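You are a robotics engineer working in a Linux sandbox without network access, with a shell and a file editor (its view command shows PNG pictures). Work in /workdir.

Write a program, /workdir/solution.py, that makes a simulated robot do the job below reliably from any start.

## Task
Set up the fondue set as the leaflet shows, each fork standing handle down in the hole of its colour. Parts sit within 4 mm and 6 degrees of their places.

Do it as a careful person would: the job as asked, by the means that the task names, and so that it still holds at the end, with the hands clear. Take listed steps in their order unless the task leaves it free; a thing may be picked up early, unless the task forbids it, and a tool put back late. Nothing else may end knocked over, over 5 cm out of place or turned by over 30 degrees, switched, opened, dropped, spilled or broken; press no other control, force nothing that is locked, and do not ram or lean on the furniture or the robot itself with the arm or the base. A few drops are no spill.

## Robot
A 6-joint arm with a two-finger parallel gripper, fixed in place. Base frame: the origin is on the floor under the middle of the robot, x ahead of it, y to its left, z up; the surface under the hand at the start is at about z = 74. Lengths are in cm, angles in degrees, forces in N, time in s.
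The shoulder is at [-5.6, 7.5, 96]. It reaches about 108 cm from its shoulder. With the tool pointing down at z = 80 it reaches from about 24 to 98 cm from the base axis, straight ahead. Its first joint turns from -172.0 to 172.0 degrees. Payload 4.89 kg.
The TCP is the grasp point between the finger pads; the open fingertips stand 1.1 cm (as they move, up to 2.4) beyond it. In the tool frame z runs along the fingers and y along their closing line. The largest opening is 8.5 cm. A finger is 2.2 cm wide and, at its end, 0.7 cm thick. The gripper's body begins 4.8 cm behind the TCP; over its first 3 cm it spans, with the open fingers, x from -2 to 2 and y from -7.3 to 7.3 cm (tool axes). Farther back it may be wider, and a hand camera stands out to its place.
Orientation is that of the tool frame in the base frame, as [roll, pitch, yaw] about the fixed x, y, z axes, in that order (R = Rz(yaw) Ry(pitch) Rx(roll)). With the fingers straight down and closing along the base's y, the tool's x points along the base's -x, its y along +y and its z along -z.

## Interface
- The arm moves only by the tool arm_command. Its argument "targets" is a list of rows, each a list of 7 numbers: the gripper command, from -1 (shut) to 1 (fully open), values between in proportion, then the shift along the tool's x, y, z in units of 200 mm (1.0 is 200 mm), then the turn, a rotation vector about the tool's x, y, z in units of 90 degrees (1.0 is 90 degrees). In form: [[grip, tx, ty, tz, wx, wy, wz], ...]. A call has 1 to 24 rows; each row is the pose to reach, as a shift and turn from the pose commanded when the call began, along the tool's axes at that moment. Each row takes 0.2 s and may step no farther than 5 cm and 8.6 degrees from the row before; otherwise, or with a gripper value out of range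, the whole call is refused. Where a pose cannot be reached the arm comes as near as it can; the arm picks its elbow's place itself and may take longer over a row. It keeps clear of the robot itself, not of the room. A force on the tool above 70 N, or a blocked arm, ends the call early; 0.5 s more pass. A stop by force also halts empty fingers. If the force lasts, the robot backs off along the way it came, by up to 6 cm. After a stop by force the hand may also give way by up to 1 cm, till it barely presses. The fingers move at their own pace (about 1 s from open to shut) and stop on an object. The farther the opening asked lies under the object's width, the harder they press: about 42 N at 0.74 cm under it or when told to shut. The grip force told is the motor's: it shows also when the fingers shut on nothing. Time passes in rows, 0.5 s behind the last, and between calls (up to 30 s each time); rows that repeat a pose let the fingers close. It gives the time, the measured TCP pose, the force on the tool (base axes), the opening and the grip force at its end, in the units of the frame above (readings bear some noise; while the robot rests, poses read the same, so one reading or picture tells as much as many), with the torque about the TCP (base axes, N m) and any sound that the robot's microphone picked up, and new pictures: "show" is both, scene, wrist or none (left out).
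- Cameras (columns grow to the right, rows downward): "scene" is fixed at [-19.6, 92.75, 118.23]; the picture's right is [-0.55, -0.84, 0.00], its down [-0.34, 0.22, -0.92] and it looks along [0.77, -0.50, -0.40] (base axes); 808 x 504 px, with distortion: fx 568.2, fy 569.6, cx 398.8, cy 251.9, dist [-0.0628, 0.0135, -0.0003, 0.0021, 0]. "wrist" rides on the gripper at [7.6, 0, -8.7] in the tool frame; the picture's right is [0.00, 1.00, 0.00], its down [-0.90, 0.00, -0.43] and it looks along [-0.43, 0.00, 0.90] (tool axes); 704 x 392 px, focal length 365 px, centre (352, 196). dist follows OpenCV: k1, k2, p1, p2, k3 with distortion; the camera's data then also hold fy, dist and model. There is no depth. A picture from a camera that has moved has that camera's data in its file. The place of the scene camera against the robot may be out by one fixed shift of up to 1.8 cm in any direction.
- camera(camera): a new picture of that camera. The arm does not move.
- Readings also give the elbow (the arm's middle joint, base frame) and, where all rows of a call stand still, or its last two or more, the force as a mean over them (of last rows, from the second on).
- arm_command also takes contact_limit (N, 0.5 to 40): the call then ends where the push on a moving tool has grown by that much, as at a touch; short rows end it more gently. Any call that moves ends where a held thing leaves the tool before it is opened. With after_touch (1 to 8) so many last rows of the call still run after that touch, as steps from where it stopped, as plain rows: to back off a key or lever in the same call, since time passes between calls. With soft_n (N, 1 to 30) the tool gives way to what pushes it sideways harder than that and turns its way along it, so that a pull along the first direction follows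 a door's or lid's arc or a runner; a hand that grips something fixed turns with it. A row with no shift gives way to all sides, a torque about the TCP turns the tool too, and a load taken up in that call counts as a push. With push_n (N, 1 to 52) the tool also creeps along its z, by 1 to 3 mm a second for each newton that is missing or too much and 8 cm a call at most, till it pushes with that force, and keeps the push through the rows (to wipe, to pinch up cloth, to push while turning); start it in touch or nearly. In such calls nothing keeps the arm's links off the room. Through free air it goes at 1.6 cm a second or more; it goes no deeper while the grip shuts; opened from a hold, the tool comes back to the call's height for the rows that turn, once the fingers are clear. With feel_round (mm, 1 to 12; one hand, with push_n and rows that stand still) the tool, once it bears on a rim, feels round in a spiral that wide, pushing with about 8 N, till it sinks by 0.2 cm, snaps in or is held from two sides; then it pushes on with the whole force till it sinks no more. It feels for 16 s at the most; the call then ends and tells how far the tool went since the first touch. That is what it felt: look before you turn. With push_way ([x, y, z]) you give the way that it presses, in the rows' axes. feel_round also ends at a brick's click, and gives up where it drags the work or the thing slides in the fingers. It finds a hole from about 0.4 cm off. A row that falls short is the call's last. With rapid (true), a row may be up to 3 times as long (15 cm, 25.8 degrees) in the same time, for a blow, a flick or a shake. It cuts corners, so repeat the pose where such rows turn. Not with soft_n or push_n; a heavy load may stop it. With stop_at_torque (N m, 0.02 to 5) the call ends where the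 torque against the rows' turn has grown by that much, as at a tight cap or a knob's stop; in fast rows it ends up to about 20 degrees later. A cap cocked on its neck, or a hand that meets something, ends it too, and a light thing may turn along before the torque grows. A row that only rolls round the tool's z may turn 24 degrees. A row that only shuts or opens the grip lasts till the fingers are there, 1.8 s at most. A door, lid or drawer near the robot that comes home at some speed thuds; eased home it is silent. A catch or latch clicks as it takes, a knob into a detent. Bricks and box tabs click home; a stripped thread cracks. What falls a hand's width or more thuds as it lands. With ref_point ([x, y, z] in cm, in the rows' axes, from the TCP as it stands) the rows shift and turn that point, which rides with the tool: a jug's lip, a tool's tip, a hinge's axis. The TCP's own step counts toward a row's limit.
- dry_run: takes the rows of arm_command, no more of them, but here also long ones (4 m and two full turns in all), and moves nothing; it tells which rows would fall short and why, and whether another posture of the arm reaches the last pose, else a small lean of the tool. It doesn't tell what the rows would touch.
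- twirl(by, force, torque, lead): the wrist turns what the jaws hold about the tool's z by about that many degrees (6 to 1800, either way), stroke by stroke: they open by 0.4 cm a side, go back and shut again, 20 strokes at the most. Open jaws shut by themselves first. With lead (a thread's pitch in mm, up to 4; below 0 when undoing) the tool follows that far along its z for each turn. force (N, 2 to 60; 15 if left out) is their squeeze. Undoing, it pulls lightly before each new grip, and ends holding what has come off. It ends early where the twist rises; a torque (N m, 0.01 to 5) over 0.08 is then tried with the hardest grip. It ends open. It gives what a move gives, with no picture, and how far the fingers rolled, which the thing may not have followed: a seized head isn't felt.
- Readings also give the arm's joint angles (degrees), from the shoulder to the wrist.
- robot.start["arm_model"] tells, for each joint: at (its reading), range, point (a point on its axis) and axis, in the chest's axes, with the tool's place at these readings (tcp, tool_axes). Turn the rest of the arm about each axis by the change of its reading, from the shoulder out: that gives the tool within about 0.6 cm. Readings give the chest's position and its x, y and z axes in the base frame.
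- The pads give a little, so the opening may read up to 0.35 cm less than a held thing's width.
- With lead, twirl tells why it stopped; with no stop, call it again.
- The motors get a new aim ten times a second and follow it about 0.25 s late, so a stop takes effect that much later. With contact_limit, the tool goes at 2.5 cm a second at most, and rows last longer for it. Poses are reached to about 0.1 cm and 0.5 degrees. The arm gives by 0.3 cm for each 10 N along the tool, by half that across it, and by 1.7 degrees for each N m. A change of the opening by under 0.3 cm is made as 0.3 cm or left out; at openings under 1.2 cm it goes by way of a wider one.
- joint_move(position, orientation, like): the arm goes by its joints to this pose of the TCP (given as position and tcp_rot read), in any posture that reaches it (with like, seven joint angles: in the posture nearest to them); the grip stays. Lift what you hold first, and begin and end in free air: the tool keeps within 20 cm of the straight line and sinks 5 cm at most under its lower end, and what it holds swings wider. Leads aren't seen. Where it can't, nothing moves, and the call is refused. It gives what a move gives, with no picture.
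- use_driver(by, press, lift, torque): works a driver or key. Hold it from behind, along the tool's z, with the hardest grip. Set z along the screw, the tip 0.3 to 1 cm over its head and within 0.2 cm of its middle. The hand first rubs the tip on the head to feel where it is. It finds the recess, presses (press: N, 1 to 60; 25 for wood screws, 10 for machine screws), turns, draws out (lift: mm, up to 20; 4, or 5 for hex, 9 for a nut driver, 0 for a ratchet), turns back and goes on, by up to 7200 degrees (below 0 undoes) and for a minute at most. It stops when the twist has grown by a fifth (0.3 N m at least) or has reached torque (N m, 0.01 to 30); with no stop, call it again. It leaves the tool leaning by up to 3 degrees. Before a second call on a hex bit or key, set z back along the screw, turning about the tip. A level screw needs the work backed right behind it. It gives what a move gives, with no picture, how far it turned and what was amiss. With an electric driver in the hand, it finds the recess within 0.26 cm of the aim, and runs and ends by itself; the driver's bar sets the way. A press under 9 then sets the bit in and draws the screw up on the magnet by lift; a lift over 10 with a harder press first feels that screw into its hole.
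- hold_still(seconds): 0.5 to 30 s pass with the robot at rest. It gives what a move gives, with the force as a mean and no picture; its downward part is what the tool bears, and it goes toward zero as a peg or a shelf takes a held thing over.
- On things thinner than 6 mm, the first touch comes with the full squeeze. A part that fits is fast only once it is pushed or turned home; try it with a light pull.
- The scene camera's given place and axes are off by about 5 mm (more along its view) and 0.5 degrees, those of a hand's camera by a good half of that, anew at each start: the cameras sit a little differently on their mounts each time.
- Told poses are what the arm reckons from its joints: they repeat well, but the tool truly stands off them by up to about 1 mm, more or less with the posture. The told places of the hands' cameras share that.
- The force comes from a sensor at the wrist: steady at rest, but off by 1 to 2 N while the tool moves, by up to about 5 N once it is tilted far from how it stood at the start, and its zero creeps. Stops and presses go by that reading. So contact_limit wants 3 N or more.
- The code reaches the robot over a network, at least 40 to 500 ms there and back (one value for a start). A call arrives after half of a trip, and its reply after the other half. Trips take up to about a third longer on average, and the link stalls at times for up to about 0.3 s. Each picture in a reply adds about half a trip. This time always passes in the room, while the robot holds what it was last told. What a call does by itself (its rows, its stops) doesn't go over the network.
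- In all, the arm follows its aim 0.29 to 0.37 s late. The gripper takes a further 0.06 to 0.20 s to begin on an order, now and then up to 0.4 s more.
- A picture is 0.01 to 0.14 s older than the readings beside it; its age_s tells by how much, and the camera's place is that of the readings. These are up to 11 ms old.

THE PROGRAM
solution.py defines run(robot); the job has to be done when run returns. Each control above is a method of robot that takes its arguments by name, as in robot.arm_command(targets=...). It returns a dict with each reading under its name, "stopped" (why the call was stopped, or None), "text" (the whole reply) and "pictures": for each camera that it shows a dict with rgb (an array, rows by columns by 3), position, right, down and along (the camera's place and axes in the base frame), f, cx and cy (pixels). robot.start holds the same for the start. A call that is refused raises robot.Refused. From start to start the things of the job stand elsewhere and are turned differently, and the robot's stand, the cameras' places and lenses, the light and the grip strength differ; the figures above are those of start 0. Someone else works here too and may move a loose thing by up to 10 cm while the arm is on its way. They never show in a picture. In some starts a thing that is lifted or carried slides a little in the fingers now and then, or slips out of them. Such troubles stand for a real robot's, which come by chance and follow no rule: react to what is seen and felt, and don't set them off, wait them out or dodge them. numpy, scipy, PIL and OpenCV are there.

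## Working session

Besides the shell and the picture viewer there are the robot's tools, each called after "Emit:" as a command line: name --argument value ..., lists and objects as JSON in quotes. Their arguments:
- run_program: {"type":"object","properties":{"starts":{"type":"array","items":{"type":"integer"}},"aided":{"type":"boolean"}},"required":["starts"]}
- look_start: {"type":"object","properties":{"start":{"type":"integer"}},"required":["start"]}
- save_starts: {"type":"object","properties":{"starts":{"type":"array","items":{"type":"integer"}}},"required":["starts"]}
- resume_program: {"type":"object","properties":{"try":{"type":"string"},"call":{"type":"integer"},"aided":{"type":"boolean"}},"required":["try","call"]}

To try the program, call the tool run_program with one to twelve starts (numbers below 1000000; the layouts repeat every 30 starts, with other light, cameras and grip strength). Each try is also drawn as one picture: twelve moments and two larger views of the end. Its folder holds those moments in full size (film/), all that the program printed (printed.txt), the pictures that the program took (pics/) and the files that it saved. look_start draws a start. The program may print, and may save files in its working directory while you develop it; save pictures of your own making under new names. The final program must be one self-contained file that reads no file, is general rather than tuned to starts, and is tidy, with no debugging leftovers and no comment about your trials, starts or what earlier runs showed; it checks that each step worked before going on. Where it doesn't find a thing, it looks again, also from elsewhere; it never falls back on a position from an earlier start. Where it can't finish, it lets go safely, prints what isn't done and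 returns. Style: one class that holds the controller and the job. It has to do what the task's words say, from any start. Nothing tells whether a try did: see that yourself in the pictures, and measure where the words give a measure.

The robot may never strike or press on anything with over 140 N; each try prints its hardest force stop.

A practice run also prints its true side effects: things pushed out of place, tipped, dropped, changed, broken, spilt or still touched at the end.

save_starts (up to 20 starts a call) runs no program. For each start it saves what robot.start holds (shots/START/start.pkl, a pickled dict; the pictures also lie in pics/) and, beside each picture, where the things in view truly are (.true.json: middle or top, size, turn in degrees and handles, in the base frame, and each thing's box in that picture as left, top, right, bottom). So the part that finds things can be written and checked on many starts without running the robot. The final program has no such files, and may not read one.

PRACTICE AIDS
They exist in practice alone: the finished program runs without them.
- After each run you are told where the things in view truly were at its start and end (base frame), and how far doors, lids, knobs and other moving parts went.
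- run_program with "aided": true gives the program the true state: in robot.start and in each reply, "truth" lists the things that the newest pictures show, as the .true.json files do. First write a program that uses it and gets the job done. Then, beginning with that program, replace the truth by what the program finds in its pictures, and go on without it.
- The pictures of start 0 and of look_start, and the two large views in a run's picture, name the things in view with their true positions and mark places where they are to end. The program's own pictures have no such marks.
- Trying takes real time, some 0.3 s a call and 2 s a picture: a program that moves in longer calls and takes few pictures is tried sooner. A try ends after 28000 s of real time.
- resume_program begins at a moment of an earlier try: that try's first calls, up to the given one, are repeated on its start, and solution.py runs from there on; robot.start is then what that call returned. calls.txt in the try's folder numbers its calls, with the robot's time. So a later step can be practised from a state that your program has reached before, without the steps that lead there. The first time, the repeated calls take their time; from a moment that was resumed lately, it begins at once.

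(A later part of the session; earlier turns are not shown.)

```bash
cd /workdir; grep -h MOVED runs/007*/printed.txt | cut -c1-330; echo; grep -v "^carry" runs/007_start0/printed.txt | cut -c1-170 | sed -n '51,68p;84,100p'; echo; grep -v "^carry" runs/007_start4/printed.txt | cut -c1-170 | sed -n '117,153p'
```

```text
       leg1 [29.1, 67.0, 79.4] -36.0 0 [74.4, 84.4]
at           t84 [29.13 67.01 82.61] err [0.03 0.01 0.01] F [-0.9, -0.3, 0.2] T [0.05, -0.14, 0.0] op 3.17 0.0
       leg1 [29.1, 67.0, 79.4] -36.0 0 [74.4, 84.4]
grip         t87 [29.12 67.01 82.62] err [-0.01  0.    0.01] F [-1.2, -0.1, 0.5] T [0.06, -0.12, 0.0] op 1.22 41.6
lift         t89 [29.13 66.98 86.63] err [ 0.01 -0.03  0.01] F [-0.2, 0.3, -0.9] T [-0.05, -0.03, 0.0] op 1.22 41.6
       leg1 [29.1, 67.0, 83.4] -36.0 0 [78.4, 88.4]
STOP stopped in row 3: the held thing left the tool; the commanded pose is now the measured one []
over         t95 [47.6  51.21 85.54] err [-0.02 -0.02  0.04] F [-0.4, -0.2, 0.1] T [0.01, -0.06, 0.02] op 0.0 33.9
       leg1 [29.0, 67.0, 79.4] -40.0 0 [74.4, 84.4]
down         t100 [47.66 51.22 82.32] err [ 0.04 -0.01  0.02] F [-0.4, -0.2, -0.6] T [0.02, -0.06, 0.01] op 0.0 34.1
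       leg1 [29.0, 67.0, 79.4] -40.0 0 [74.4, 84.4]
open         t102 [47.66 51.22 82.31] err [ 0.    0.   -0.01] F [-0.4, -0.3, -0.6] T [0.05, -0.06, 0.02] op 3.2 0.1
clear        t104 [47.62 51.22 88.31] err [-0.04  0.    0.  ] F [-0.8, -0.4, -0.4] T [0.06, -0.13, -0.02] op 3.2 0.0
       leg1 [29.0, 67.0, 79.4] -40.0 0 [74.4, 84.4]
       leg2 [33.9, 63.5, 79.4] -36.0 0 [74.4, 84.4]
above leg2   t108 [33.89 63.5  88.6 ] err [-0.01  0.    0.  ] F [-0.8, -0.5, -0.1] T [0.06, -0.14, 0.01] op 3.2 0.1
       leg2 [33.9, 63.5, 79.4] -36.0 0 [74.4, 84.4]
at           t111 [33.87 63.49 82.55] err [-0.03 -0.01 -0.05] F [-0.8, 0.0, -0.1] T [-0.01, -0.11, -0.01] op 3.2 0.0
at           t139 [32.54 80.41 77.85] err [-0.05  0.03  0.02] F [-0.8, 0.2, 0.0] T [-0.01, -0.13, 0.01] op 4.48 0.0
       pot ring [34.9, 75.2, 75.7] -36.0 0 [75.3, 76.1]
grip         t141 [32.53 80.42 77.87] err [-0.01  0.01  0.02] F [-0.2, -0.3, -0.5] T [0.13, -0.1, 0.0] op 2.53 41.3
STOP stopped in row 5: the held thing left the tool; the commanded pose is now the measured one []
lift         t143 [32.55 80.44 81.83] err [ 0.02  0.02 -0.04] F [-0.7, -0.6, -0.7] T [0.08, -0.09, -0.04] op 0.0 19.7
       pot ring [34.7, 75.3, 75.7] -37.0 0 [75.3, 76.1]
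over         t149 [51.31 55.6  87.7 ] err [-0.   -0.02 -0.03] F [-0.4, 0.1, 0.3] T [0.0, -0.06, 0.01] op 0.0 30.7
       pot ring [34.7, 75.3, 75.7] -37.0 0 [75.3, 76.1]
down         t153 [51.32 55.63 85.53] err [0.01 0.01 0.1 ] F [-0.6, -0.2, 0.0] T [0.03, -0.09, 0.01] op 0.0 30.5
       pot ring [34.7, 75.3, 75.7] -37.0 0 [75.3, 76.1]
open         t156 [51.31 55.63 85.53] err [-0.01  0.    0.  ] F [-0.8, -0.3, 0.1] T [0.04, -0.13, 0.01] op 4.0 0.1
clear        t157 [51.3  55.61 91.47] err [-0.01 -0.02 -0.06] F [-1.1, -0.3, -0.5] T [0.04, -0.15, -0.02] op 4.0 0.0
       pot ring [34.7, 75.3, 75.7] -37.0 0 [75.3, 76.1]
       fondue pot [80.7, 28.7, 77.6] -51.0 0 [74.4, 80.8]
above fondue pot t163 [85.61 22.67 86.83] err [0.   0.03 0.07] F [-0.8, -0.4, -0.2] T [0.08, -0.12, 0.01] op 3.01 0.0
       fondue pot [80.7, 28.7, 77.6] -51.0 0 [74.4, 80.8]
at           t165 [85.63 22.51 80.74] err [ 0.02 -0.13 -0.02] F [-0.7, -0.5, -0.2] T [0.08, -0.11, 0.01] op 3.01 0.1

       blue fondue fork [65.0, 14.5, 76.0] 139.0 90 [75.4, 76.6]
grip         t212 [62.63 16.51 77.44] err [0.01 0.   0.01] F [0.5, 1.1, 0.6] T [-0.17, 0.01, 0.07] op 1.15 43.5
lift         t214 [62.6  16.49 81.4 ] err [-0.03 -0.02 -0.04] F [0.8, 0.9, -0.3] T [-0.13, 0.09, 0.07] op 1.15 43.8
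       blue fondue fork [64.9, 14.5, 80.0] 57.0 90 [79.4, 80.6]
turned       t222 [71.98 36.13 95.07] err [-0.   -0.04  0.07] F [0.7, 2.4, 0.5] T [-0.25, -0.05, 0.33] op 1.15 43.5
       blue fondue fork [71.1, 37.1, 98.1] 131.0 0 [88.5, 107.7]
over         t228 [66.73 42.2  83.86] err [-0. -0.  0.] F [0.9, 2.6, 1.1] T [-0.3, -0.08, 0.34] op 1.15 43.8
       blue fondue fork [65.9, 43.2, 86.9] 131.0 0 [77.3, 96.5]
STOP stopped in row 7: touch []
down         t230 [66.72 42.21 83.39] err [-0.01  0.01  2.83] F [0.9, 2.6, 1.6] T [-0.27, -0.07, 0.32] op 1.15 43.8
       blue fondue fork [65.9, 43.2, 86.4] 131.0 0 [76.8, 96.0]
open         t232 [66.72 42.21 83.39] err [0. 0. 0.] F [0.7, 3.0, 1.0] T [-0.3, -0.07, 0.36] op 2.8 0.1
clear        t234 [70.34 38.09 85.9 ] err [ 0.05 -0.02 -0.03] F [0.7, 2.6, 0.9] T [-0.28, -0.06, 0.33] op 2.8 0.0
       blue fondue fork [62.5, 52.3, 77.4] 12.0 90 [76.6, 78.2]
STOP  ['out of reach, approached as far as the arm can: row 2 (row 2: joint 3 at its end (1 is at the shoulder); short by 0.3 cm and 9.0 degrees)']
       yellow fondue fork [70.2, 20.6, 76.0] 139.0 90 [75.4, 76.6]
STOP  ['out of reach, approached as far as the arm can: row 1 (row 1: joint 3 at its end (1 is at the shoulder); short by 1.1 cm and 0.0 degrees)']
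STOP  ['out of reach, approached as far as the arm can: row 18 (row 18: joint 6 at its end (1 is at the shoulder); short by 0.4 cm and 8.0 degrees)']
above yellow fondue fork t248 [67.79 22.68 83.5 ] err [-0.04  0.02  0.1 ] F [1.6, 0.9, 0.9] T [-0.19, 0.17, 0.14] op 2.8 0.1
       yellow fondue fork [70.2, 20.6, 76.0] 139.0 90 [75.4, 76.6]
STOP  ['out of reach, approached as far as the arm can: row 1 (row 1: joint 6 at its end (1 is at the shoulder); short by 0.1 cm and 6.0 degrees)']
STOP  ['out of reach, approached as far as the arm can: row 1 (row 1: joint 6 at its end (1 is at the shoulder); short by 1.0 cm and 7.0 degrees)']
at           t251 [67.83 22.54 83.43] err [ 0.   -0.12  6.03] F [1.1, 0.6, 0.2] T [-0.11, 0.12, 0.1] op 2.8 0.1
       yellow fondue fork [70.2, 20.6, 76.0] 139.0 90 [75.4, 76.6]
grip         t253 [67.83 22.55 83.44] err [0.   0.01 0.01] F [1.4, 0.7, 0.1] T [-0.11, 0.16, 0.12] op 0.0 33.9
lift         t255 [67.81 22.54 87.47] err [-0.02 -0.01  0.03] F [1.2, 0.5, -0.2] T [-0.08, 0.16, 0.1] op 0.0 33.1
       yellow fondue fork [70.2, 20.6, 76.0] 139.0 90 [75.4, 76.6]
STOP  ['out of reach, approached as far as the arm can: row 1 (row 1: joint 6 at its end (1 is at the shoulder); short by 0.3 cm and 8.0 degrees)']
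turned       t262 [68.19 32.9  95.  ] err [-0.02  0.01  0.  ] F [1.5, 2.4, 0.8] T [-0.26, -0.03, 0.37] op 0.0 33.0
       yellow fondue fork [70.2, 20.6, 76.0] 139.0 90 [75.4, 76.6]
over         t268 [63.01 38.91 83.85] err [ 0.05 -0.01 -0.01] F [0.9, 2.7, 1.3] T [-0.32, -0.08, 0.37] op 0.0 33.4
       yellow fondue fork [70.2, 20.6, 76.0] 139.0 90 [75.4, 76.6]
down         t273 [62.99 38.97 80.59] err [0.03 0.05 0.03] F [0.7, 2.5, 1.6] T [-0.33, -0.14, 0.33] op 0.0 33.4
       yellow fondue fork [70.2, 20.6, 76.0] 139.0 90 [75.4, 76.6]
open         t275 [62.98 38.96 80.59] err [-0.01 -0.01  0.  ] F [0.8, 2.7, 1.1] T [-0.3, -0.09, 0.35] op 2.8 0.1
clear        t276 [66.5  34.86 83.1 ] err [-0.05  0.   -0.03] F [0.8, 2.9, 0.9] T [-0.29, -0.06, 0.36] op 2.8 0.1
       yellow fondue fork [70.2, 20.6, 76.0] 139.0 90 [75.4, 76.6]
```

```bash
cd /workdir; python3 - <<'EOF'
import pickle,cv2,numpy as np
L=pickle.load(open('runs/007_start3/log.pkl','rb'))
ov=[d for d in L if d['tag']=='over']; cl=[d for d in L if d['tag']=='clear']
ims=[d['pictures']['wrist']['rgb'] for d in [ov[0],ov[1],ov[2],ov[5],ov[6],ov[7],ov[9],cl[9]]]
cv2.imwrite('/tmp/m.png',np.vstack([np.hstack(ims[i:i+2]) for i in range(0,8,2)])[:,:,::-1])
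EOF
```

```text
(no output)
```

View /tmp/m.png

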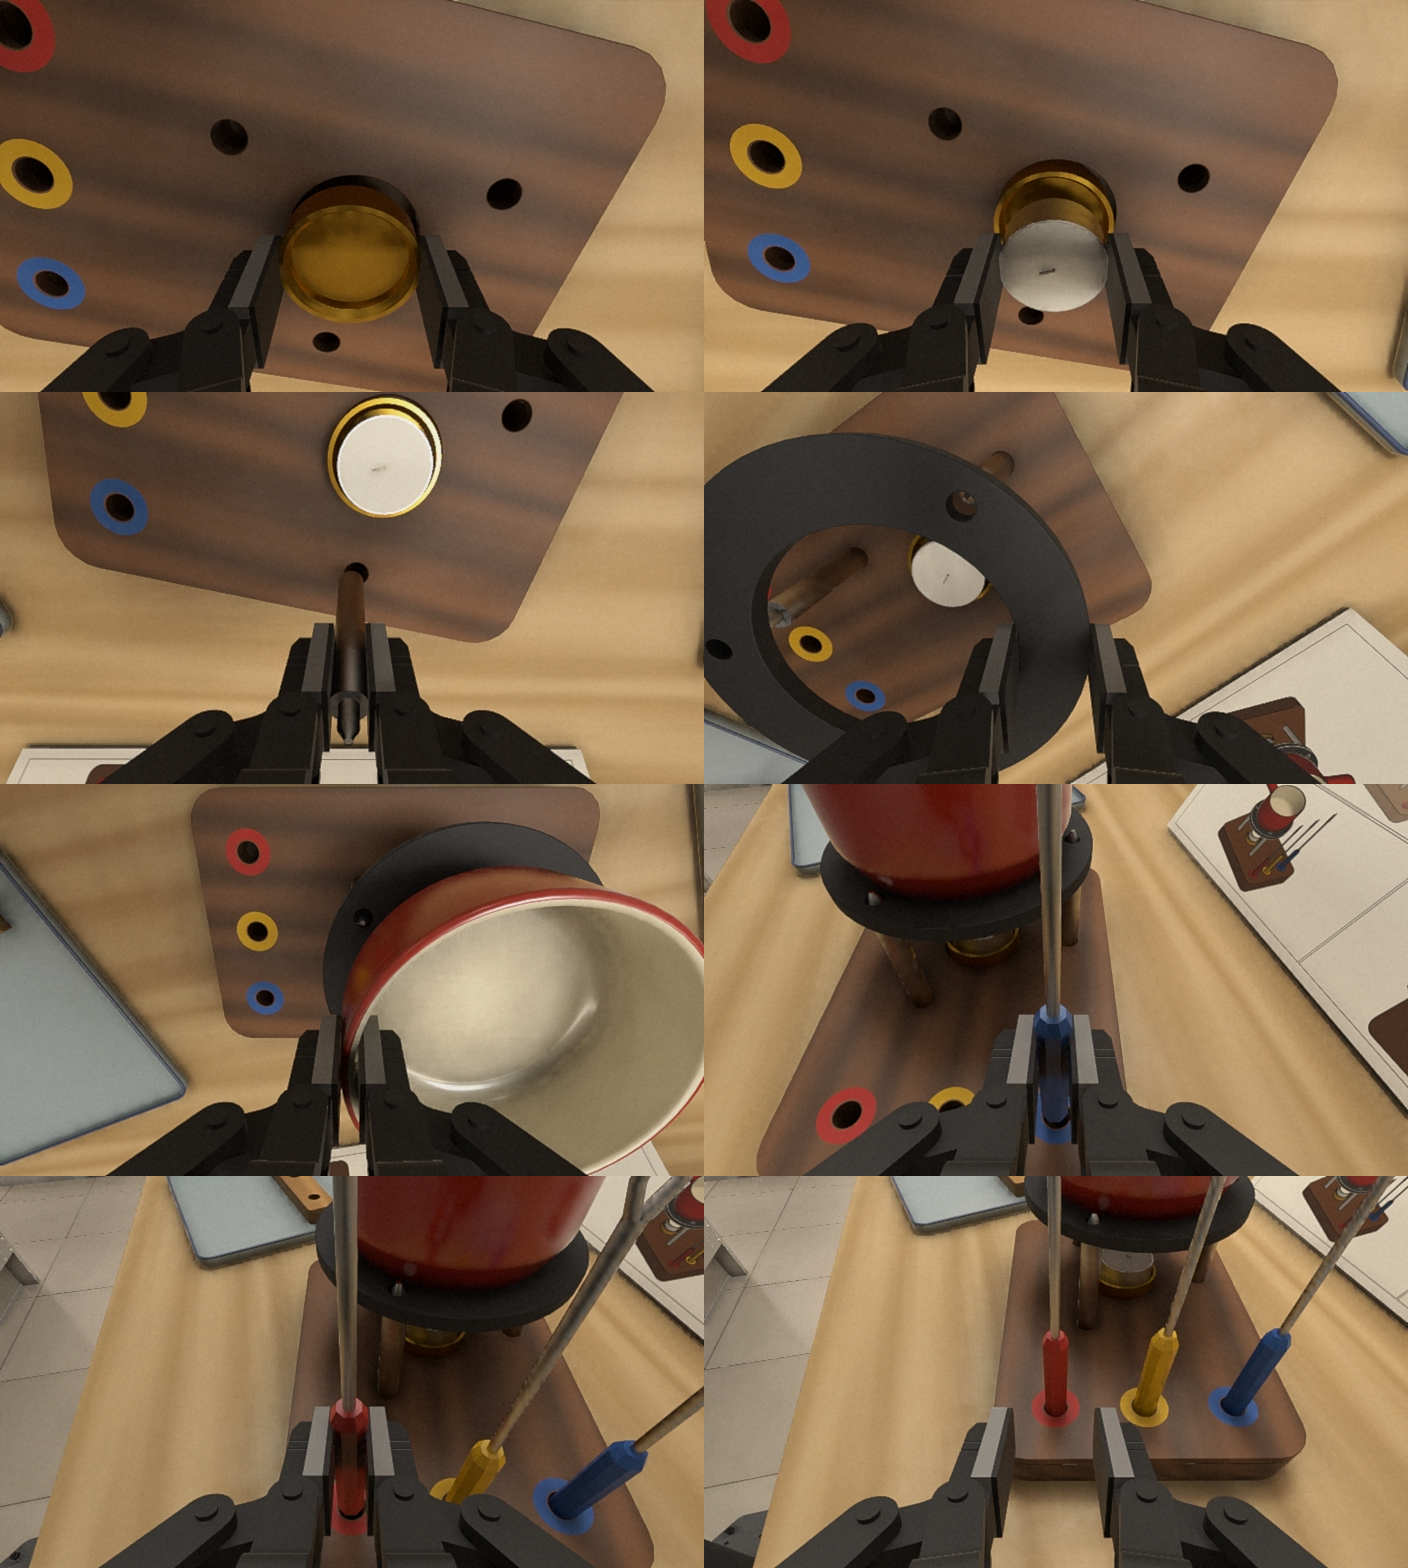

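```bash
cd /workdir; cat > dev/proto2.py <<'EOF'
import numpy as np, pickle, json
from scipy.spatial.transform import Rotation as Rot
np.set_printoptions(precision=2,suppress=True,linewidth=200)
R0=np.diag([-1.0, 1.0, -1.0])
def tool_R(yaw, tilt=0.0,roll=0): return Rot.from_euler('ZYX',[yaw,-tilt,roll],degrees=True).as_matrix()@R0
def ang(p,R):
    y,t,r=Rot.from_matrix(R@R0).as_euler('ZYX',degrees=True); j=np.degrees(np.arctan2(p[1],p[0]-6))-11
    return np.array([(y-j+180)%360-180+j,-t,r])
def tip(w): return 1.1+np.sqrt(5.67**2-(3.7-(8.5-w)/2)**2)-4.3
def dirv(a): return np.array([np.cos(np.radians(a)),np.sin(np.radians(a)),0])
Z=np.array([0,0,1.])
OUT=open('out.txt','w')
def P(*a): print(*a,file=OUT,flush=True)
class Slip(Exception): pass
class C:
    def __init__(s, robot):
        s.r = robot; s.w=8.5; s.log=[]; s.T={}; s.cur=''; s.take(robot.start)
    def take(s,d):
        s.last=d; s.p=np.array(d['position']); s.R=Rot.from_euler('xyz', d['tcp_rot'], degrees=True).as_matrix()
        for t in d.get('truth',[]):
            n=t['name']
            if n=='stand leg':
                old=[k for k in s.T if k.startswith('leg')]
                dd=lambda k: np.linalg.norm(np.array(s.T[k]['centre'])-t['centre'])
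                if s.last is s.r.start: n=f'leg{len(old)}'
                elif min(map(dd,old))<0.7: n=min(old,key=dd)
                else: n=s.cur if s.cur.startswith('leg') else min(old,key=dd)
            if n in s.T and n!=s.cur and 'yaw' in t and np.linalg.norm(np.array(s.T[n]['centre'])-t['centre'])>0.8: P('EVENT MOVED',d['time'],n,s.T[n]['centre'],s.T[n]['yaw'],t['centre'],t['yaw'],t['tilt'])
            s.T[n]=t
    def move(s, p=None, R=None, w=None, step=4.0, astep=8.0, show=None, hold=0, tag='', **kw):
        p = s.p if p is None else np.array(p, float); R = s.R if R is None else R
        if w is not None: s.w = w
        p0, a0, a1 = s.p.copy(), ang(s.p,s.R), ang(p,R)
        n = max(1, int(np.ceil(max(np.linalg.norm(p - p0) / step, np.abs(a1-a0).sum() / astep))))
        poses = [(p0 + (p - p0) * k / n, tool_R(*(a0+(a1-a0)*k/n))) for k in range(1, n + 1)] + [(p, R)] * hold
        while poses:
            ch, poses = poses[:22], poses[22:]
            rows = [[float(s.w/4.25-1)] + (s.R.T @ (q - s.p) / 20).tolist() + (Rot.from_matrix(s.R.T @ Q).as_rotvec() / (np.pi / 2)).tolist() for q, Q in ch]
            a = dict(kw)
            if show and not poses: a['show'] = show
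            s.take(s.r.arm_command(targets=rows, **a))
            if s.last['stopped'] and 'left the tool' in s.last['stopped']:
                P('EVENT SLIP',s.cur,s.last['time'],s.last['stopped'][:20],'at',s.p,'grip at',s.g,s.gt,'op',s.last['opening']); raise Slip
            if s.last['stopped'] or 'out of reach' in s.last['text']:
                P('STOP', (s.last['stopped'] or '')[:60], [l for l in s.last['text'].split('\n') if 'reach' in l]); break
        d=s.last
        if tag: P('%-12s t%.0f'%(tag,d['time']),s.p,'err',s.p-p,'F',d['force'],'T',d['torque'],'op',d['opening'],d['finger_force'])
        if show: s.log.append(dict(d,tag=tag,cur=s.cur))
        return d
    def tr(s,n):
        t=s.T[n]; P('      ',n,t['centre'],t['yaw'],t['tilt'],t['foot_top_z']); return np.array(t['centre'],float)
    def fetch(s,n,pose,w0,w1):
        s.cur=''; p,R=pose(); s.move([*s.p[:2],max(s.p[2],98)]); s.move([*p[:2],98],R,w=8.5)
        c=np.array(s.T[n]['centre']); j=np.degrees(np.arctan2(c[1],c[0]))
        s.move([*c[:2],93],tool_R(j),show='wrist',tag='look1 '+n,hold=1); s.move([*c[:2],91],tool_R(j-70),show='wrist',tag='look2 '+n,hold=1)
        p,R=pose(); s.move([*p[:2],94],R,w=w0); s.move(p+4*Z,R,show='wrist',tag='above '+n)
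        p,R=pose(); s.move(p+4*Z,R); s.move(p,R,step=2,show='wrist',tag='at',hold=1); c=s.tr(n)
        s.cur=n; s.move(w=w1,hold=4,tag='grip',show='wrist'); s.g=s.p.copy(); s.gt=s.last['time']; s.rel=s.R.T@(s.tr(n)-s.p); s.tl=s.T[n]['tilt']
        s.move([*s.p[:2],93],step=3,show='wrist',tag='lift',hold=1); s.check(n)
    def check(s,n):
        rel=s.R.T@(s.tr(n)-s.p)
        if np.linalg.norm(rel-s.rel)>0.17: P('EVENT SLIDE',n,s.last['time'],'gt',s.gt,'in tool',rel-s.rel,'tilt',s.T[n]['tilt'],'op',s.last['opening']); s.rel=rel
    def put(s,n,p,R,w,zc=93,above=1.2,lim=5,off=None):
        s.move([*p[:2],zc],R,tag='carry',show='wrist'); s.check(n)
        if off is not None: p=p+[*(off-s.tr(n)[:2]),0]
        s.move(p+(above+2)*Z,hold=1); s.move(p+above*Z,hold=2,show='wrist',tag='over'); s.check(n)
        s.move(p-0.5*Z,step=0.15,contact_limit=lim,tag='down',show='wrist'); s.tr(n)
        s.move(w=w,hold=3,tag='open'); s.move(s.p-R[:,2]*6,step=2,show='wrist',tag='clear'); s.tr(n)
    def tryit(s,n,f):
        for k in range(3):
            try: return f()
            except Slip:
                s.move([*s.p[:2],97],w=8.5,show='both',tag='slipped'); c=s.tr(n); P('EVENT LIES',n,s.T[n]); j=np.degrees(np.arctan2(c[1],c[0]))
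                for a in (0,-70,70): s.move([*c[:2],97],tool_R(j+a)); s.move([*c[:2],92],show='wrist',tag='after',hold=1)
                if s.T[n]['tilt'] not in ((0,1,2,3) if 'fork' not in n else range(85,95)): return
def run(robot):
    c=C(robot)
    try: job(c)
    finally: pickle.dump(c.log,open('log.pkl','wb'))
def job(c):
    def board():
        b=c.T['fondue board']; x=dirv(b['yaw']); return np.array([*b['centre'][:2],0])-2.9*x,b['yaw']
    def at(n,z): return np.array([*c.tr(n)[:2],c.T[n]['foot_top_z'][0]+z])
    R=tool_R(45)
    o,a=board(); o=o+2.9*dirv(a)
    c.move(o+Z*112-5*dirv(45),R,show='wrist',tag='wide')
    for y,z,t in ((45,96,0),(-45,90,-10),(135,92,10)): c.move(o+Z*z,tool_R(y,t),show='wrist',tag='cal',hold=1)
    def f():
        c.fetch('candle cup',lambda:(at('candle cup',0.8+tip(4.8)),R),6.8,4.0)
        c.put('candle cup',board()[0]+Z*(76.2+0.8+tip(4.8)),R,6.0,off=board()[0][:2])
    c.tryit('candle cup',f)
    def f():
        c.fetch('tea light',lambda:(at('tea light',1.0+tip(3.8)),R),5.8,3.4)
        c.put('tea light',board()[0]+Z*(77.1+1.0+tip(3.8)),R,5.0,above=1.5,off=board()[0][:2])
    c.tryit('tea light',f)
    for k in range(3):
        n=f'leg{2-k}'
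        def f():
            c.fetch(n,lambda:(at(n,8.2),R),3.2,0.0)
            o,a=board(); h=o+5.8*dirv(a+90-120*k)
            c.put(n,h+Z*(74.6+8.2),R,3.2,zc=94,above=2.7,off=h[:2])
        c.tryit(n,f)
    def ring():
        a=c.T['pot ring']['yaw']; return at('pot ring',0.1+tip(2.45))+5.675*dirv(a+150),tool_R(a+60)
    def f():
        c.fetch('pot ring',ring,4.5,0)
        o,a=board(); a+=150
        c.put('pot ring',o+5.675*dirv(a)+Z*(83.5+tip(2.45)),tool_R(a-90),4.0,above=1.8,off=o[:2])
    c.tryit('pot ring',f)
    def pot():
        a=c.T['fondue pot']['yaw']; return at('fondue pot',3.9+tip(.5))+(2.4+5.4)*dirv(a),tool_R(a+90)
    def f():
        c.fetch('fondue pot',pot,3.0,0)
        o,a=board()
        c.put('fondue pot',o+5.4*dirv(a)+Z*(83.4+3.9+tip(.5)),tool_R(a+90),2.5,zc=94,above=1.7)
    c.tryit('fondue pot',f)
    for n,y in (('blue',5),('yellow',0),('red',-5)):
        n+=' fondue fork'
        def fork():
            f=c.T[n]; R=tool_R(f['yaw'],25); return c.tr(n)+3.8*dirv(f['yaw'])-R[:,2]*1.55,R
        def f():
            c.fetch(n,fork,2.8,0)
            o,a=board(); R2=tool_R(a,-65); h=o+11.8*dirv(a)+y*dirv(a+90)
            p=h+Z*(74.6+5.8)-R2[:,2]*1.55
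            c.move(R=tool_R(a,0)); q=p+8*dirv(a); q[2]=88
            c.move(q,R2,show='both',tag='turned'); c.check(n)
            c.put(n,p,R2,2.8,zc=86,above=2.8,off=h[:2])
            c.move(c.p+8*dirv(a)); c.move([*c.p[:2],94],tool_R(a,-20))
        c.tryit(n,f)
    c.move([*c.p[:2],100],tool_R(45)); o,a=board(); c.move(o+Z*101,tool_R(45),show='both',tag='end',w=8.5)
    for n in c.T: c.tr(n) if 'yaw' in c.T[n] else 0
EOF
cp dev/proto2.py solution.py
```

```text
(no output)
```

Emit:
run_program --starts '[5,7,9,11,12,13,14,15,16,17]' --aided true

```text
start 5: the program ran to its end; ended at 417 s after 187 calls; force stops 0; side effects: none; picture: runs/008_start5/film.png
truly, at the start (base frame, cm): fondue board middle [41.0, 48.0, 75.4], turned -58.0 degrees; stand leg middle [9.9, 72.2, 79.4], turned -35.0 degrees; stand leg middle [14.8, 68.8, 79.4], turned -35.0 degrees; stand leg middle [19.7, 65.3, 79.4], turned -35.0 degrees; candle cup middle [6.1, 65.1, 75.2], turned -35.0 degrees; tea light middle [14.2, 59.4, 75.2], turned -35.0 degrees; pot ring middle [20.6, 76.9, 75.7], turned -35.0 degrees; fondue pot middle [65.3, 29.5, 77.6], turned -29.0 degrees; red fondue fork middle [57.5, 16.1, 76.0], turned 152.0 degrees; yellow fondue fork middle [59.4, 19.6, 76.0], turned 152.0 degrees; blue fondue fork middle [55.5, 12.6, 76.0], turned 152.0 degrees; burner tray middle [15.9, 70.4, 75.0], turned -35.0 degrees
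truly, at the end (base frame, cm): fondue board middle [41.0, 47.9, 75.4], turned -58.0 degrees; stand leg middle [34.3, 53.3, 79.6], turned -32.0 degrees; stand leg middle [39.6, 44.7, 79.6], turned -35.0 degrees; stand leg middle [44.3, 53.6, 79.6], turned -35.0 degrees; candle cup middle [39.4, 50.6, 77.0], turned -35.0 degrees; tea light middle [39.4, 50.4, 77.9], turned -35.0 degrees; pot ring middle [39.5, 50.4, 83.8], turned -58.0 degrees; fondue pot middle [38.2, 52.4, 86.6], turned -58.0 degrees; red fondue fork middle [41.4, 37.8, 84.2], turned 122.0 degrees; yellow fondue fork middle [45.6, 40.5, 84.2], turned 122.0 degrees; blue fondue fork middle [45.9, 44.9, 84.7], turned 117.0 degrees; fondue set leaflet middle [64.1, 70.2, 87.3], turned -37.0 degrees; burner tray middle [15.9, 70.4, 75.0], turned -35.0 degrees; pot tray middle [61.8, 23.4, 75.1], turned -29.0 degrees

start 7: the program ran to its end; ended at 439 s after 187 calls; force stops 0; side effects: none; picture: runs/008_start7/film.png
truly, at the start (base frame, cm): fondue board middle [43.1, 47.1, 75.4], turned -35.0 degrees; stand leg middle [12.4, 74.1, 79.4], turned -55.0 degrees; stand leg middle [15.8, 69.2, 79.4], turned -55.0 degrees; stand leg middle [19.2, 64.2, 79.4], turned -55.0 degrees; candle cup middle [6.4, 68.7, 75.2], turned -55.0 degrees; tea light middle [12.1, 60.5, 75.2], turned -55.0 degrees; pot ring middle [24.0, 74.9, 75.7], turned -55.0 degrees; fondue pot middle [66.9, 27.8, 77.6], turned -35.0 degrees; red fondue fork middle [57.9, 15.2, 76.0], turned 147.0 degrees; yellow fondue fork middle [60.1, 18.5, 76.0], turned 147.0 degrees; blue fondue fork middle [55.6, 11.9, 76.0], turned 147.0 degrees
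truly, at the end (base frame, cm): fondue board middle [43.1, 47.1, 75.4], turned -35.0 degrees; stand leg middle [34.8, 49.4, 79.6], turned -55.0 degrees; stand leg middle [43.1, 43.5, 79.6], turned -56.0 degrees; stand leg middle [44.0, 53.5, 79.6], turned -55.0 degrees; candle cup middle [40.8, 48.8, 77.0], turned -56.0 degrees; tea light middle [40.7, 48.7, 77.9], turned -55.0 degrees; pot ring middle [40.7, 48.8, 83.8], turned -36.0 degrees; fondue pot middle [38.7, 50.1, 86.6], turned -34.0 degrees; red fondue fork middle [38.0, 39.6, 77.4], turned 79.0 degrees; yellow fondue fork middle [41.1, 40.5, 77.2], turned 96.0 degrees; blue fondue fork middle [53.2, 46.1, 84.2], turned 145.0 degrees; fondue set leaflet middle [62.0, 71.1, 87.3], turned -35.0 degrees; burner tray middle [17.4, 70.3, 75.0], turned -55.0 degrees; pot tray middle [62.9, 22.1, 75.1], turned -35.0 degrees

start 9: the program ran to its end; ended at 431 s after 204 calls; force stops 0; side effects: none; picture: runs/008_start9/film.png
truly, at the start (base frame, cm): fondue board middle [52.1, 45.6, 75.4], turned -68.0 degrees; stand leg middle [21.2, 68.4, 79.4], turned -34.0 degrees; stand leg middle [26.2, 65.0, 79.4], turned -34.0 degrees; stand leg middle [31.2, 61.7, 79.4], turned -34.0 degrees; candle cup middle [17.6, 61.2, 75.2], turned -34.0 degrees; tea light middle [25.9, 55.6, 75.2], turned -34.0 degrees; pot ring middle [31.8, 73.3, 75.7], turned -34.0 degrees; fondue pot middle [75.9, 26.3, 77.6], turned -37.0 degrees; red fondue fork middle [66.3, 14.1, 76.0], turned 145.0 degrees; yellow fondue fork middle [68.7, 17.3, 76.0], turned 145.0 degrees; blue fondue fork middle [63.9, 10.9, 76.0], turned 145.0 degrees; burner tray middle [27.3, 66.7, 75.0], turned -34.0 degrees
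truly, at the end (base frame, cm): fondue board middle [52.1, 45.6, 75.4], turned -68.0 degrees; stand leg middle [46.4, 52.0, 79.6], turned -36.0 degrees; stand leg middle [50.2, 42.7, 79.6], turned -41.0 degrees; stand leg middle [56.4, 50.5, 79.6], turned -34.0 degrees; candle cup middle [51.1, 48.3, 77.0], turned -34.0 degrees; tea light middle [51.0, 48.2, 77.9], turned -33.0 degrees; pot ring middle [51.0, 48.4, 83.8], turned -69.0 degrees; fondue pot middle [50.0, 50.5, 86.6], turned -68.0 degrees; red fondue fork middle [44.1, 42.5, 77.4], turned -66.0 degrees; yellow fondue fork middle [55.4, 37.5, 84.2], turned 113.0 degrees; blue fondue fork middle [60.4, 49.0, 77.4], turned -74.0 degrees; fondue set leaflet middle [74.4, 68.9, 87.3], turned -54.0 degrees; burner tray middle [27.3, 66.7, 75.0], turned -34.0 degrees; pot tray middle [71.6, 20.7, 75.1], turned -37.0 degrees

start 11: the program ran to its end; ended at 477 s after 187 calls; force stops 0; side effects: none; picture: runs/008_start11/film.png
truly, at the start (base frame, cm): fondue board middle [57.5, 52.2, 75.4], turned -55.0 degrees; stand leg middle [27.5, 75.9, 79.4], turned -46.0 degrees; stand leg middle [31.7, 71.6, 79.4], turned -46.0 degrees; stand leg middle [35.9, 67.3, 79.4], turned -46.0 degrees; candle cup middle [22.5, 69.6, 75.2], turned -46.0 degrees; tea light middle [29.4, 62.4, 75.2], turned -46.0 degrees; pot ring middle [38.9, 78.6, 75.7], turned -46.0 degrees; fondue pot middle [82.0, 34.8, 77.6], turned -30.0 degrees; red fondue fork middle [74.0, 21.5, 76.0], turned 152.0 degrees; yellow fondue fork middle [76.0, 25.0, 76.0], turned 152.0 degrees; blue fondue fork middle [72.0, 18.0, 76.0], turned 152.0 degrees; burner tray middle [33.2, 73.0, 75.0], turned -46.0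 degrees
truly, at the end (base frame, cm): fondue board middle [57.5, 52.2, 75.4], turned -55.0 degrees; stand leg middle [50.5, 57.0, 79.6], turned -46.0 degrees; stand leg middle [56.3, 48.8, 79.6], turned -46.0 degrees; stand leg middle [60.6, 57.9, 79.6], turned -46.0 degrees; candle cup middle [55.8, 54.6, 77.0], turned -45.0 degrees; tea light middle [55.9, 54.5, 77.9], turned -46.0 degrees; pot ring middle [55.8, 54.7, 83.8], turned -55.0 degrees; fondue pot middle [54.5, 56.6, 86.6], turned -56.0 degrees; red fondue fork middle [58.5, 42.0, 84.2], turned 125.0 degrees; yellow fondue fork middle [62.6, 45.0, 84.2], turned 125.0 degrees; blue fondue fork middle [66.8, 47.9, 84.2], turned 125.0 degrees; fondue set leaflet middle [79.2, 72.8, 87.3], turned -41.0 degrees; burner tray middle [33.1, 73.0, 75.0], turned -46.0 degrees; pot tray middle [78.5, 28.8, 75.1], turned -30.0 degrees

start 12: the program ran to its end; ended at 421 s after 187 calls; force stops 0; side effects: none; picture: runs/008_start12/film.png
truly, at the start (base frame, cm): fondue board middle [48.0, 48.3, 75.4], turned -37.0 degrees; stand leg middle [19.0, 72.5, 79.4], turned -41.0 degrees; stand leg middle [23.5, 68.6, 79.4], turned -41.0 degrees; stand leg middle [28.1, 64.7, 79.4], turned -41.0 degrees; candle cup middle [14.5, 65.8, 75.2], turned -41.0 degrees; tea light middle [22.1, 59.3, 75.2], turned -41.0 degrees; pot ring middle [30.1, 76.2, 75.7], turned -41.0 degrees; fondue pot middle [75.4, 28.5, 77.6], turned -61.0 degrees; red fondue fork middle [61.7, 21.3, 76.0], turned 120.0 degrees; yellow fondue fork middle [65.2, 23.2, 76.0], turned 120.0 degrees; blue fondue fork middle [58.2, 19.4, 76.0], turned 120.0 degrees; pot tray middle [69.2, 25.2, 75.1], turned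 -61.0 degrees
truly, at the end (base frame, cm): fondue board middle [48.1, 48.3, 75.4], turned -37.0 degrees; stand leg middle [41.8, 55.2, 77.4], turned -28.0 degrees; stand leg middle [48.0, 44.8, 79.6], turned -40.0 degrees; pot ring middle [46.3, 50.0, 82.2], turned -47.0 degrees; fondue pot middle [42.8, 51.5, 82.3], turned -43.0 degrees; red fondue fork middle [52.1, 39.0, 84.2], turned 143.0 degrees; yellow fondue fork middle [55.2, 43.0, 84.2], turned 143.0 degrees; blue fondue fork middle [58.2, 47.0, 84.2], turned 142.0 degrees; fondue set leaflet middle [71.1, 70.2, 87.3], turned -44.0 degrees; burner tray middle [24.8, 70.1, 75.0], turned -41.0 degrees; pot tray middle [69.2, 25.2, 75.1], turned -61.0 degrees

start 13: the program ran to its end; ended at 471 s after 187 calls; force stops 0; side effects: none; picture: runs/008_start13/film.png
truly, at the start (base frame, cm): fondue board middle [54.3, 47.1, 75.4], turned -61.0 degrees; stand leg middle [26.3, 72.3, 79.4], turned -48.0 degrees; stand leg middle [30.3, 67.8, 79.4], turned -48.0 degrees; stand leg middle [34.3, 63.3, 79.4], turned -48.0 degrees; candle cup middle [21.0, 66.2, 75.2], turned -48.0 degrees; tea light middle [27.7, 58.7, 75.2], turned -48.0 degrees; pot ring middle [37.8, 74.5, 75.7], turned -48.0 degrees; fondue pot middle [83.5, 27.3, 77.6], turned -62.0 degrees; red fondue fork middle [69.8, 20.2, 76.0], turned 120.0 degrees; yellow fondue fork middle [73.3, 22.1, 76.0], turned 120.0 degrees; blue fondue fork middle [66.2, 18.3, 76.0], turned 120.0 degrees; burner tray middle [31.8, 69.1, 75.0], turned -48.0 degrees
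truly, at the end (base frame, cm): fondue board middle [54.3, 47.1, 75.4], turned -61.0 degrees; stand leg middle [49.2, 57.4, 77.4], turned -17.0 degrees; stand leg middle [63.3, 47.9, 77.4], turned 11.0 degrees; stand leg middle [57.9, 52.7, 79.6], turned -37.0 degrees; candle cup middle [52.8, 49.8, 77.0], turned -50.0 degrees; tea light middle [52.8, 49.9, 77.9], turned -48.0 degrees; pot ring middle [53.7, 49.9, 81.0], turned -52.0 degrees; fondue pot middle [48.9, 44.5, 80.8], turned -17.0 degrees; red fondue fork middle [54.2, 36.9, 84.2], turned 118.0 degrees; yellow fondue fork middle [58.6, 39.4, 84.2], turned 118.0 degrees; blue fondue fork middle [57.1, 45.3, 83.0], turned 92.0 degrees; fondue set leaflet middle [79.8, 69.7, 87.3], turned -58.0 degrees; burner tray middle [31.8, 69.1, 75.0], turned -48.0 degrees; pot tray middle [77.4, 24.1, 75.1], turned -62.0 degrees

start 14: the program ran to its end; ended at 418 s after 187 calls; force stops 0; side effects: none; picture: runs/008_start14/film.png
truly, at the start (base frame, cm): fondue board middle [42.3, 47.3, 75.4], turned -67.0 degrees; stand leg middle [11.2, 72.3, 79.4], turned -50.0 degrees; stand leg middle [15.0, 67.7, 79.4], turned -50.0 degrees; stand leg middle [18.9, 63.1, 79.4], turned -50.0 degrees; candle cup middle [5.7, 66.5, 75.2], turned -50.0 degrees; tea light middle [12.1, 58.8, 75.2], turned -50.0 degrees; pot ring middle [22.8, 74.1, 75.7], turned -50.0 degrees; fondue pot middle [64.8, 29.6, 77.6], turned -42.0 degrees; red fondue fork middle [54.2, 18.3, 76.0], turned 139.0 degrees; yellow fondue fork middle [56.9, 21.3, 76.0], turned 139.0 degrees; blue fondue fork middle [51.5, 15.3, 76.0], turned 139.0 degrees; pot tray middle [60.1, 24.5, 75.1], turned -42.0 degrees
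truly, at the end (base frame, cm): fondue board middle [42.3, 47.3, 75.4], turned -67.0 degrees; stand leg middle [33.6, 60.2, 76.1], turned 90.0 degrees; pot ring middle [41.5, 49.8, 82.2], turned -78.0 degrees; fondue pot middle [39.4, 53.0, 82.4], turned -82.0 degrees; red fondue fork middle [41.1, 37.3, 84.2], turned 113.0 degrees; yellow fondue fork middle [45.7, 39.2, 84.2], turned 113.0 degrees; blue fondue fork middle [50.3, 41.1, 84.2], turned 112.0 degrees; fondue set leaflet middle [65.5, 70.6, 87.3], turned -53.0 degrees; burner tray middle [16.6, 69.0, 75.0], turned -50.0 degrees; pot tray middle [60.0, 24.4, 75.1], turned -42.0 degrees

start 15: the program ran to its end; ended at 501 s after 204 calls; force stops 0; side effects: none; picture: runs/008_start15/film.png
truly, at the start (base frame, cm): fondue board middle [53.6, 44.3, 75.4], turned -60.0 degrees; stand leg middle [21.4, 68.5, 79.4], turned -34.0 degrees; stand leg middle [26.4, 65.1, 79.4], turned -34.0 degrees; stand leg middle [31.4, 61.8, 79.4], turned -34.0 degrees; candle cup middle [17.8, 61.3, 75.2], turned -34.0 degrees; tea light middle [26.1, 55.7, 75.2], turned -34.0 degrees; pot ring middle [32.0, 73.4, 75.7], turned -34.0 degrees; fondue pot middle [79.0, 23.5, 77.6], turned -47.0 degrees; red fondue fork middle [67.4, 13.2, 76.0], turned 134.0 degrees; yellow fondue fork middle [70.4, 15.9, 76.0], turned 134.0 degrees; blue fondue fork middle [64.5, 10.5, 76.0], turned 134.0 degrees; burner tray middle [27.5, 66.8, 75.0], turned -34.0 degrees
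truly, at the end (base frame, cm): fondue board middle [53.6, 44.3, 75.4], turned -60.0 degrees; stand leg middle [47.1, 49.8, 79.6], turned -35.0 degrees; stand leg middle [52.2, 41.1, 79.6], turned -34.0 degrees; stand leg middle [57.2, 49.8, 79.6], turned -33.0 degrees; candle cup middle [52.1, 46.9, 77.0], turned -33.0 degrees; tea light middle [52.2, 46.9, 77.9], turned -35.0 degrees; pot ring middle [52.2, 46.9, 83.8], turned -61.0 degrees; fondue pot middle [50.9, 49.0, 86.6], turned -60.0 degrees; red fondue fork middle [53.8, 34.2, 84.2], turned 120.0 degrees; yellow fondue fork middle [57.8, 41.7, 84.4], turned 122.0 degrees; blue fondue fork middle [62.4, 39.2, 84.2], turned 120.0 degrees; fondue set leaflet middle [74.6, 67.2, 87.3], turned -55.0 degrees; burner tray middle [27.5, 66.8, 75.0], turned -34.0 degrees; pot tray middle [74.1, 18.9, 75.1], turned -49.0 degrees

start 16: the program ran to its end; ended at 484 s after 187 calls; force stops 0; side effects: none; picture: runs/008_start16/film.png
truly, at the start (base frame, cm): fondue board middle [49.5, 48.2, 75.4], turned -26.0 degrees; stand leg middle [19.0, 71.8, 79.4], turned -37.0 degrees; stand leg middle [23.8, 68.2, 79.4], turned -37.0 degrees; stand leg middle [28.7, 64.6, 79.4], turned -37.0 degrees; candle cup middle [15.1, 64.7, 75.2], turned -37.0 degrees; tea light middle [23.1, 58.8, 75.2], turned -37.0 degrees; pot ring middle [29.8, 76.2, 75.7], turned -37.0 degrees; fondue pot middle [71.8, 28.3, 77.6], turned -37.0 degrees; red fondue fork middle [62.2, 16.1, 76.0], turned 145.0 degrees; yellow fondue fork middle [64.6, 19.3, 76.0], turned 145.0 degrees; blue fondue fork middle [59.9, 12.9, 76.0], turned 145.0 degrees; burner tray middle [25.0, 69.8, 75.0], turned -37.0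 degrees; fondue set leaflet middle [69.9, 71.4, 87.3], turned -44.0 degrees
truly, at the end (base frame, cm): fondue board middle [49.5, 48.2, 75.4], turned -26.0 degrees; stand leg middle [41.0, 49.2, 79.6], turned -39.0 degrees; stand leg middle [50.1, 44.8, 79.6], turned -39.0 degrees; stand leg middle [44.9, 52.7, 77.4], turned -66.0 degrees; candle cup middle [46.9, 49.5, 77.0], turned -37.0 degrees; tea light middle [46.8, 49.5, 77.9], turned -36.0 degrees; pot ring middle [46.7, 49.4, 82.5], turned -26.0 degrees; fondue pot middle [45.9, 52.7, 84.0], turned -45.0 degrees; red fondue fork middle [55.2, 39.8, 84.2], turned 154.0 degrees; yellow fondue fork middle [52.4, 45.9, 84.3], turned 154.0 degrees; blue fondue fork middle [53.2, 46.5, 83.0], turned 143.0 degrees; fondue set leaflet middle [69.9, 71.4, 87.3], turned -44.0 degrees; burner tray middle [25.0, 69.8, 75.0], turned -37.0 degrees; pot tray middle [67.5, 22.8, 75.1], turned -37.0 degrees

start 17: the program ran to its end; ended at 447 s after 187 calls; force stops 0; side effects: none; picture: runs/008_start17/film.png
truly, at the start (base frame, cm): fondue board middle [44.1, 37.0, 75.4], turned -43.0 degrees; stand leg middle [13.1, 61.3, 79.4], turned -28.0 degrees; stand leg middle [18.4, 58.5, 79.4], turned -28.0 degrees; stand leg middle [23.7, 55.6, 79.4], turned -28.0 degrees; candle cup middle [10.2, 53.8, 75.2], turned -28.0 degrees; tea light middle [19.0, 49.0, 75.2], turned -28.0 degrees; pot ring middle [23.1, 67.3, 75.7], turned -28.0 degrees; fondue pot middle [71.6, 17.8, 77.6], turned -44.0 degrees; red fondue fork middle [60.7, 6.8, 76.0], turned 138.0 degrees; yellow fondue fork middle [63.5, 9.7, 76.0], turned 138.0 degrees; blue fondue fork middle [57.9, 3.9, 76.0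], turned 138.0 degrees; burner tray middle [19.3, 60.2, 75.0], turned -28.0 degrees
truly, at the end (base frame, cm): fondue board middle [44.1, 37.0, 75.4], turned -43.0 degrees; stand leg middle [36.3, 40.4, 79.6], turned -25.0 degrees; stand leg middle [43.6, 33.5, 79.6], turned -33.0 degrees; stand leg middle [45.9, 43.3, 79.6], turned -28.0 degrees; candle cup middle [42.0, 39.0, 77.0], turned -32.0 degrees; tea light middle [41.9, 38.9, 77.9], turned -33.0 degrees; pot ring middle [41.9, 39.0, 83.8], turned -43.0 degrees; fondue pot middle [40.2, 40.5, 86.6], turned -40.0 degrees; red fondue fork middle [45.0, 30.9, 84.8], turned 138.0 degrees; yellow fondue fork middle [50.6, 31.0, 84.2], turned 137.0 degrees; blue fondue fork middle [54.0, 34.6, 84.2], turned 137.0 degrees; fondue set leaflet middle [66.9, 61.0, 87.3], turned -39.0 degrees; burner tray middle [19.3, 60.2, 75.0], turned -28.0 degrees; pot tray middle [66.7, 12.8, 75.1], turned -44.0 degrees
```

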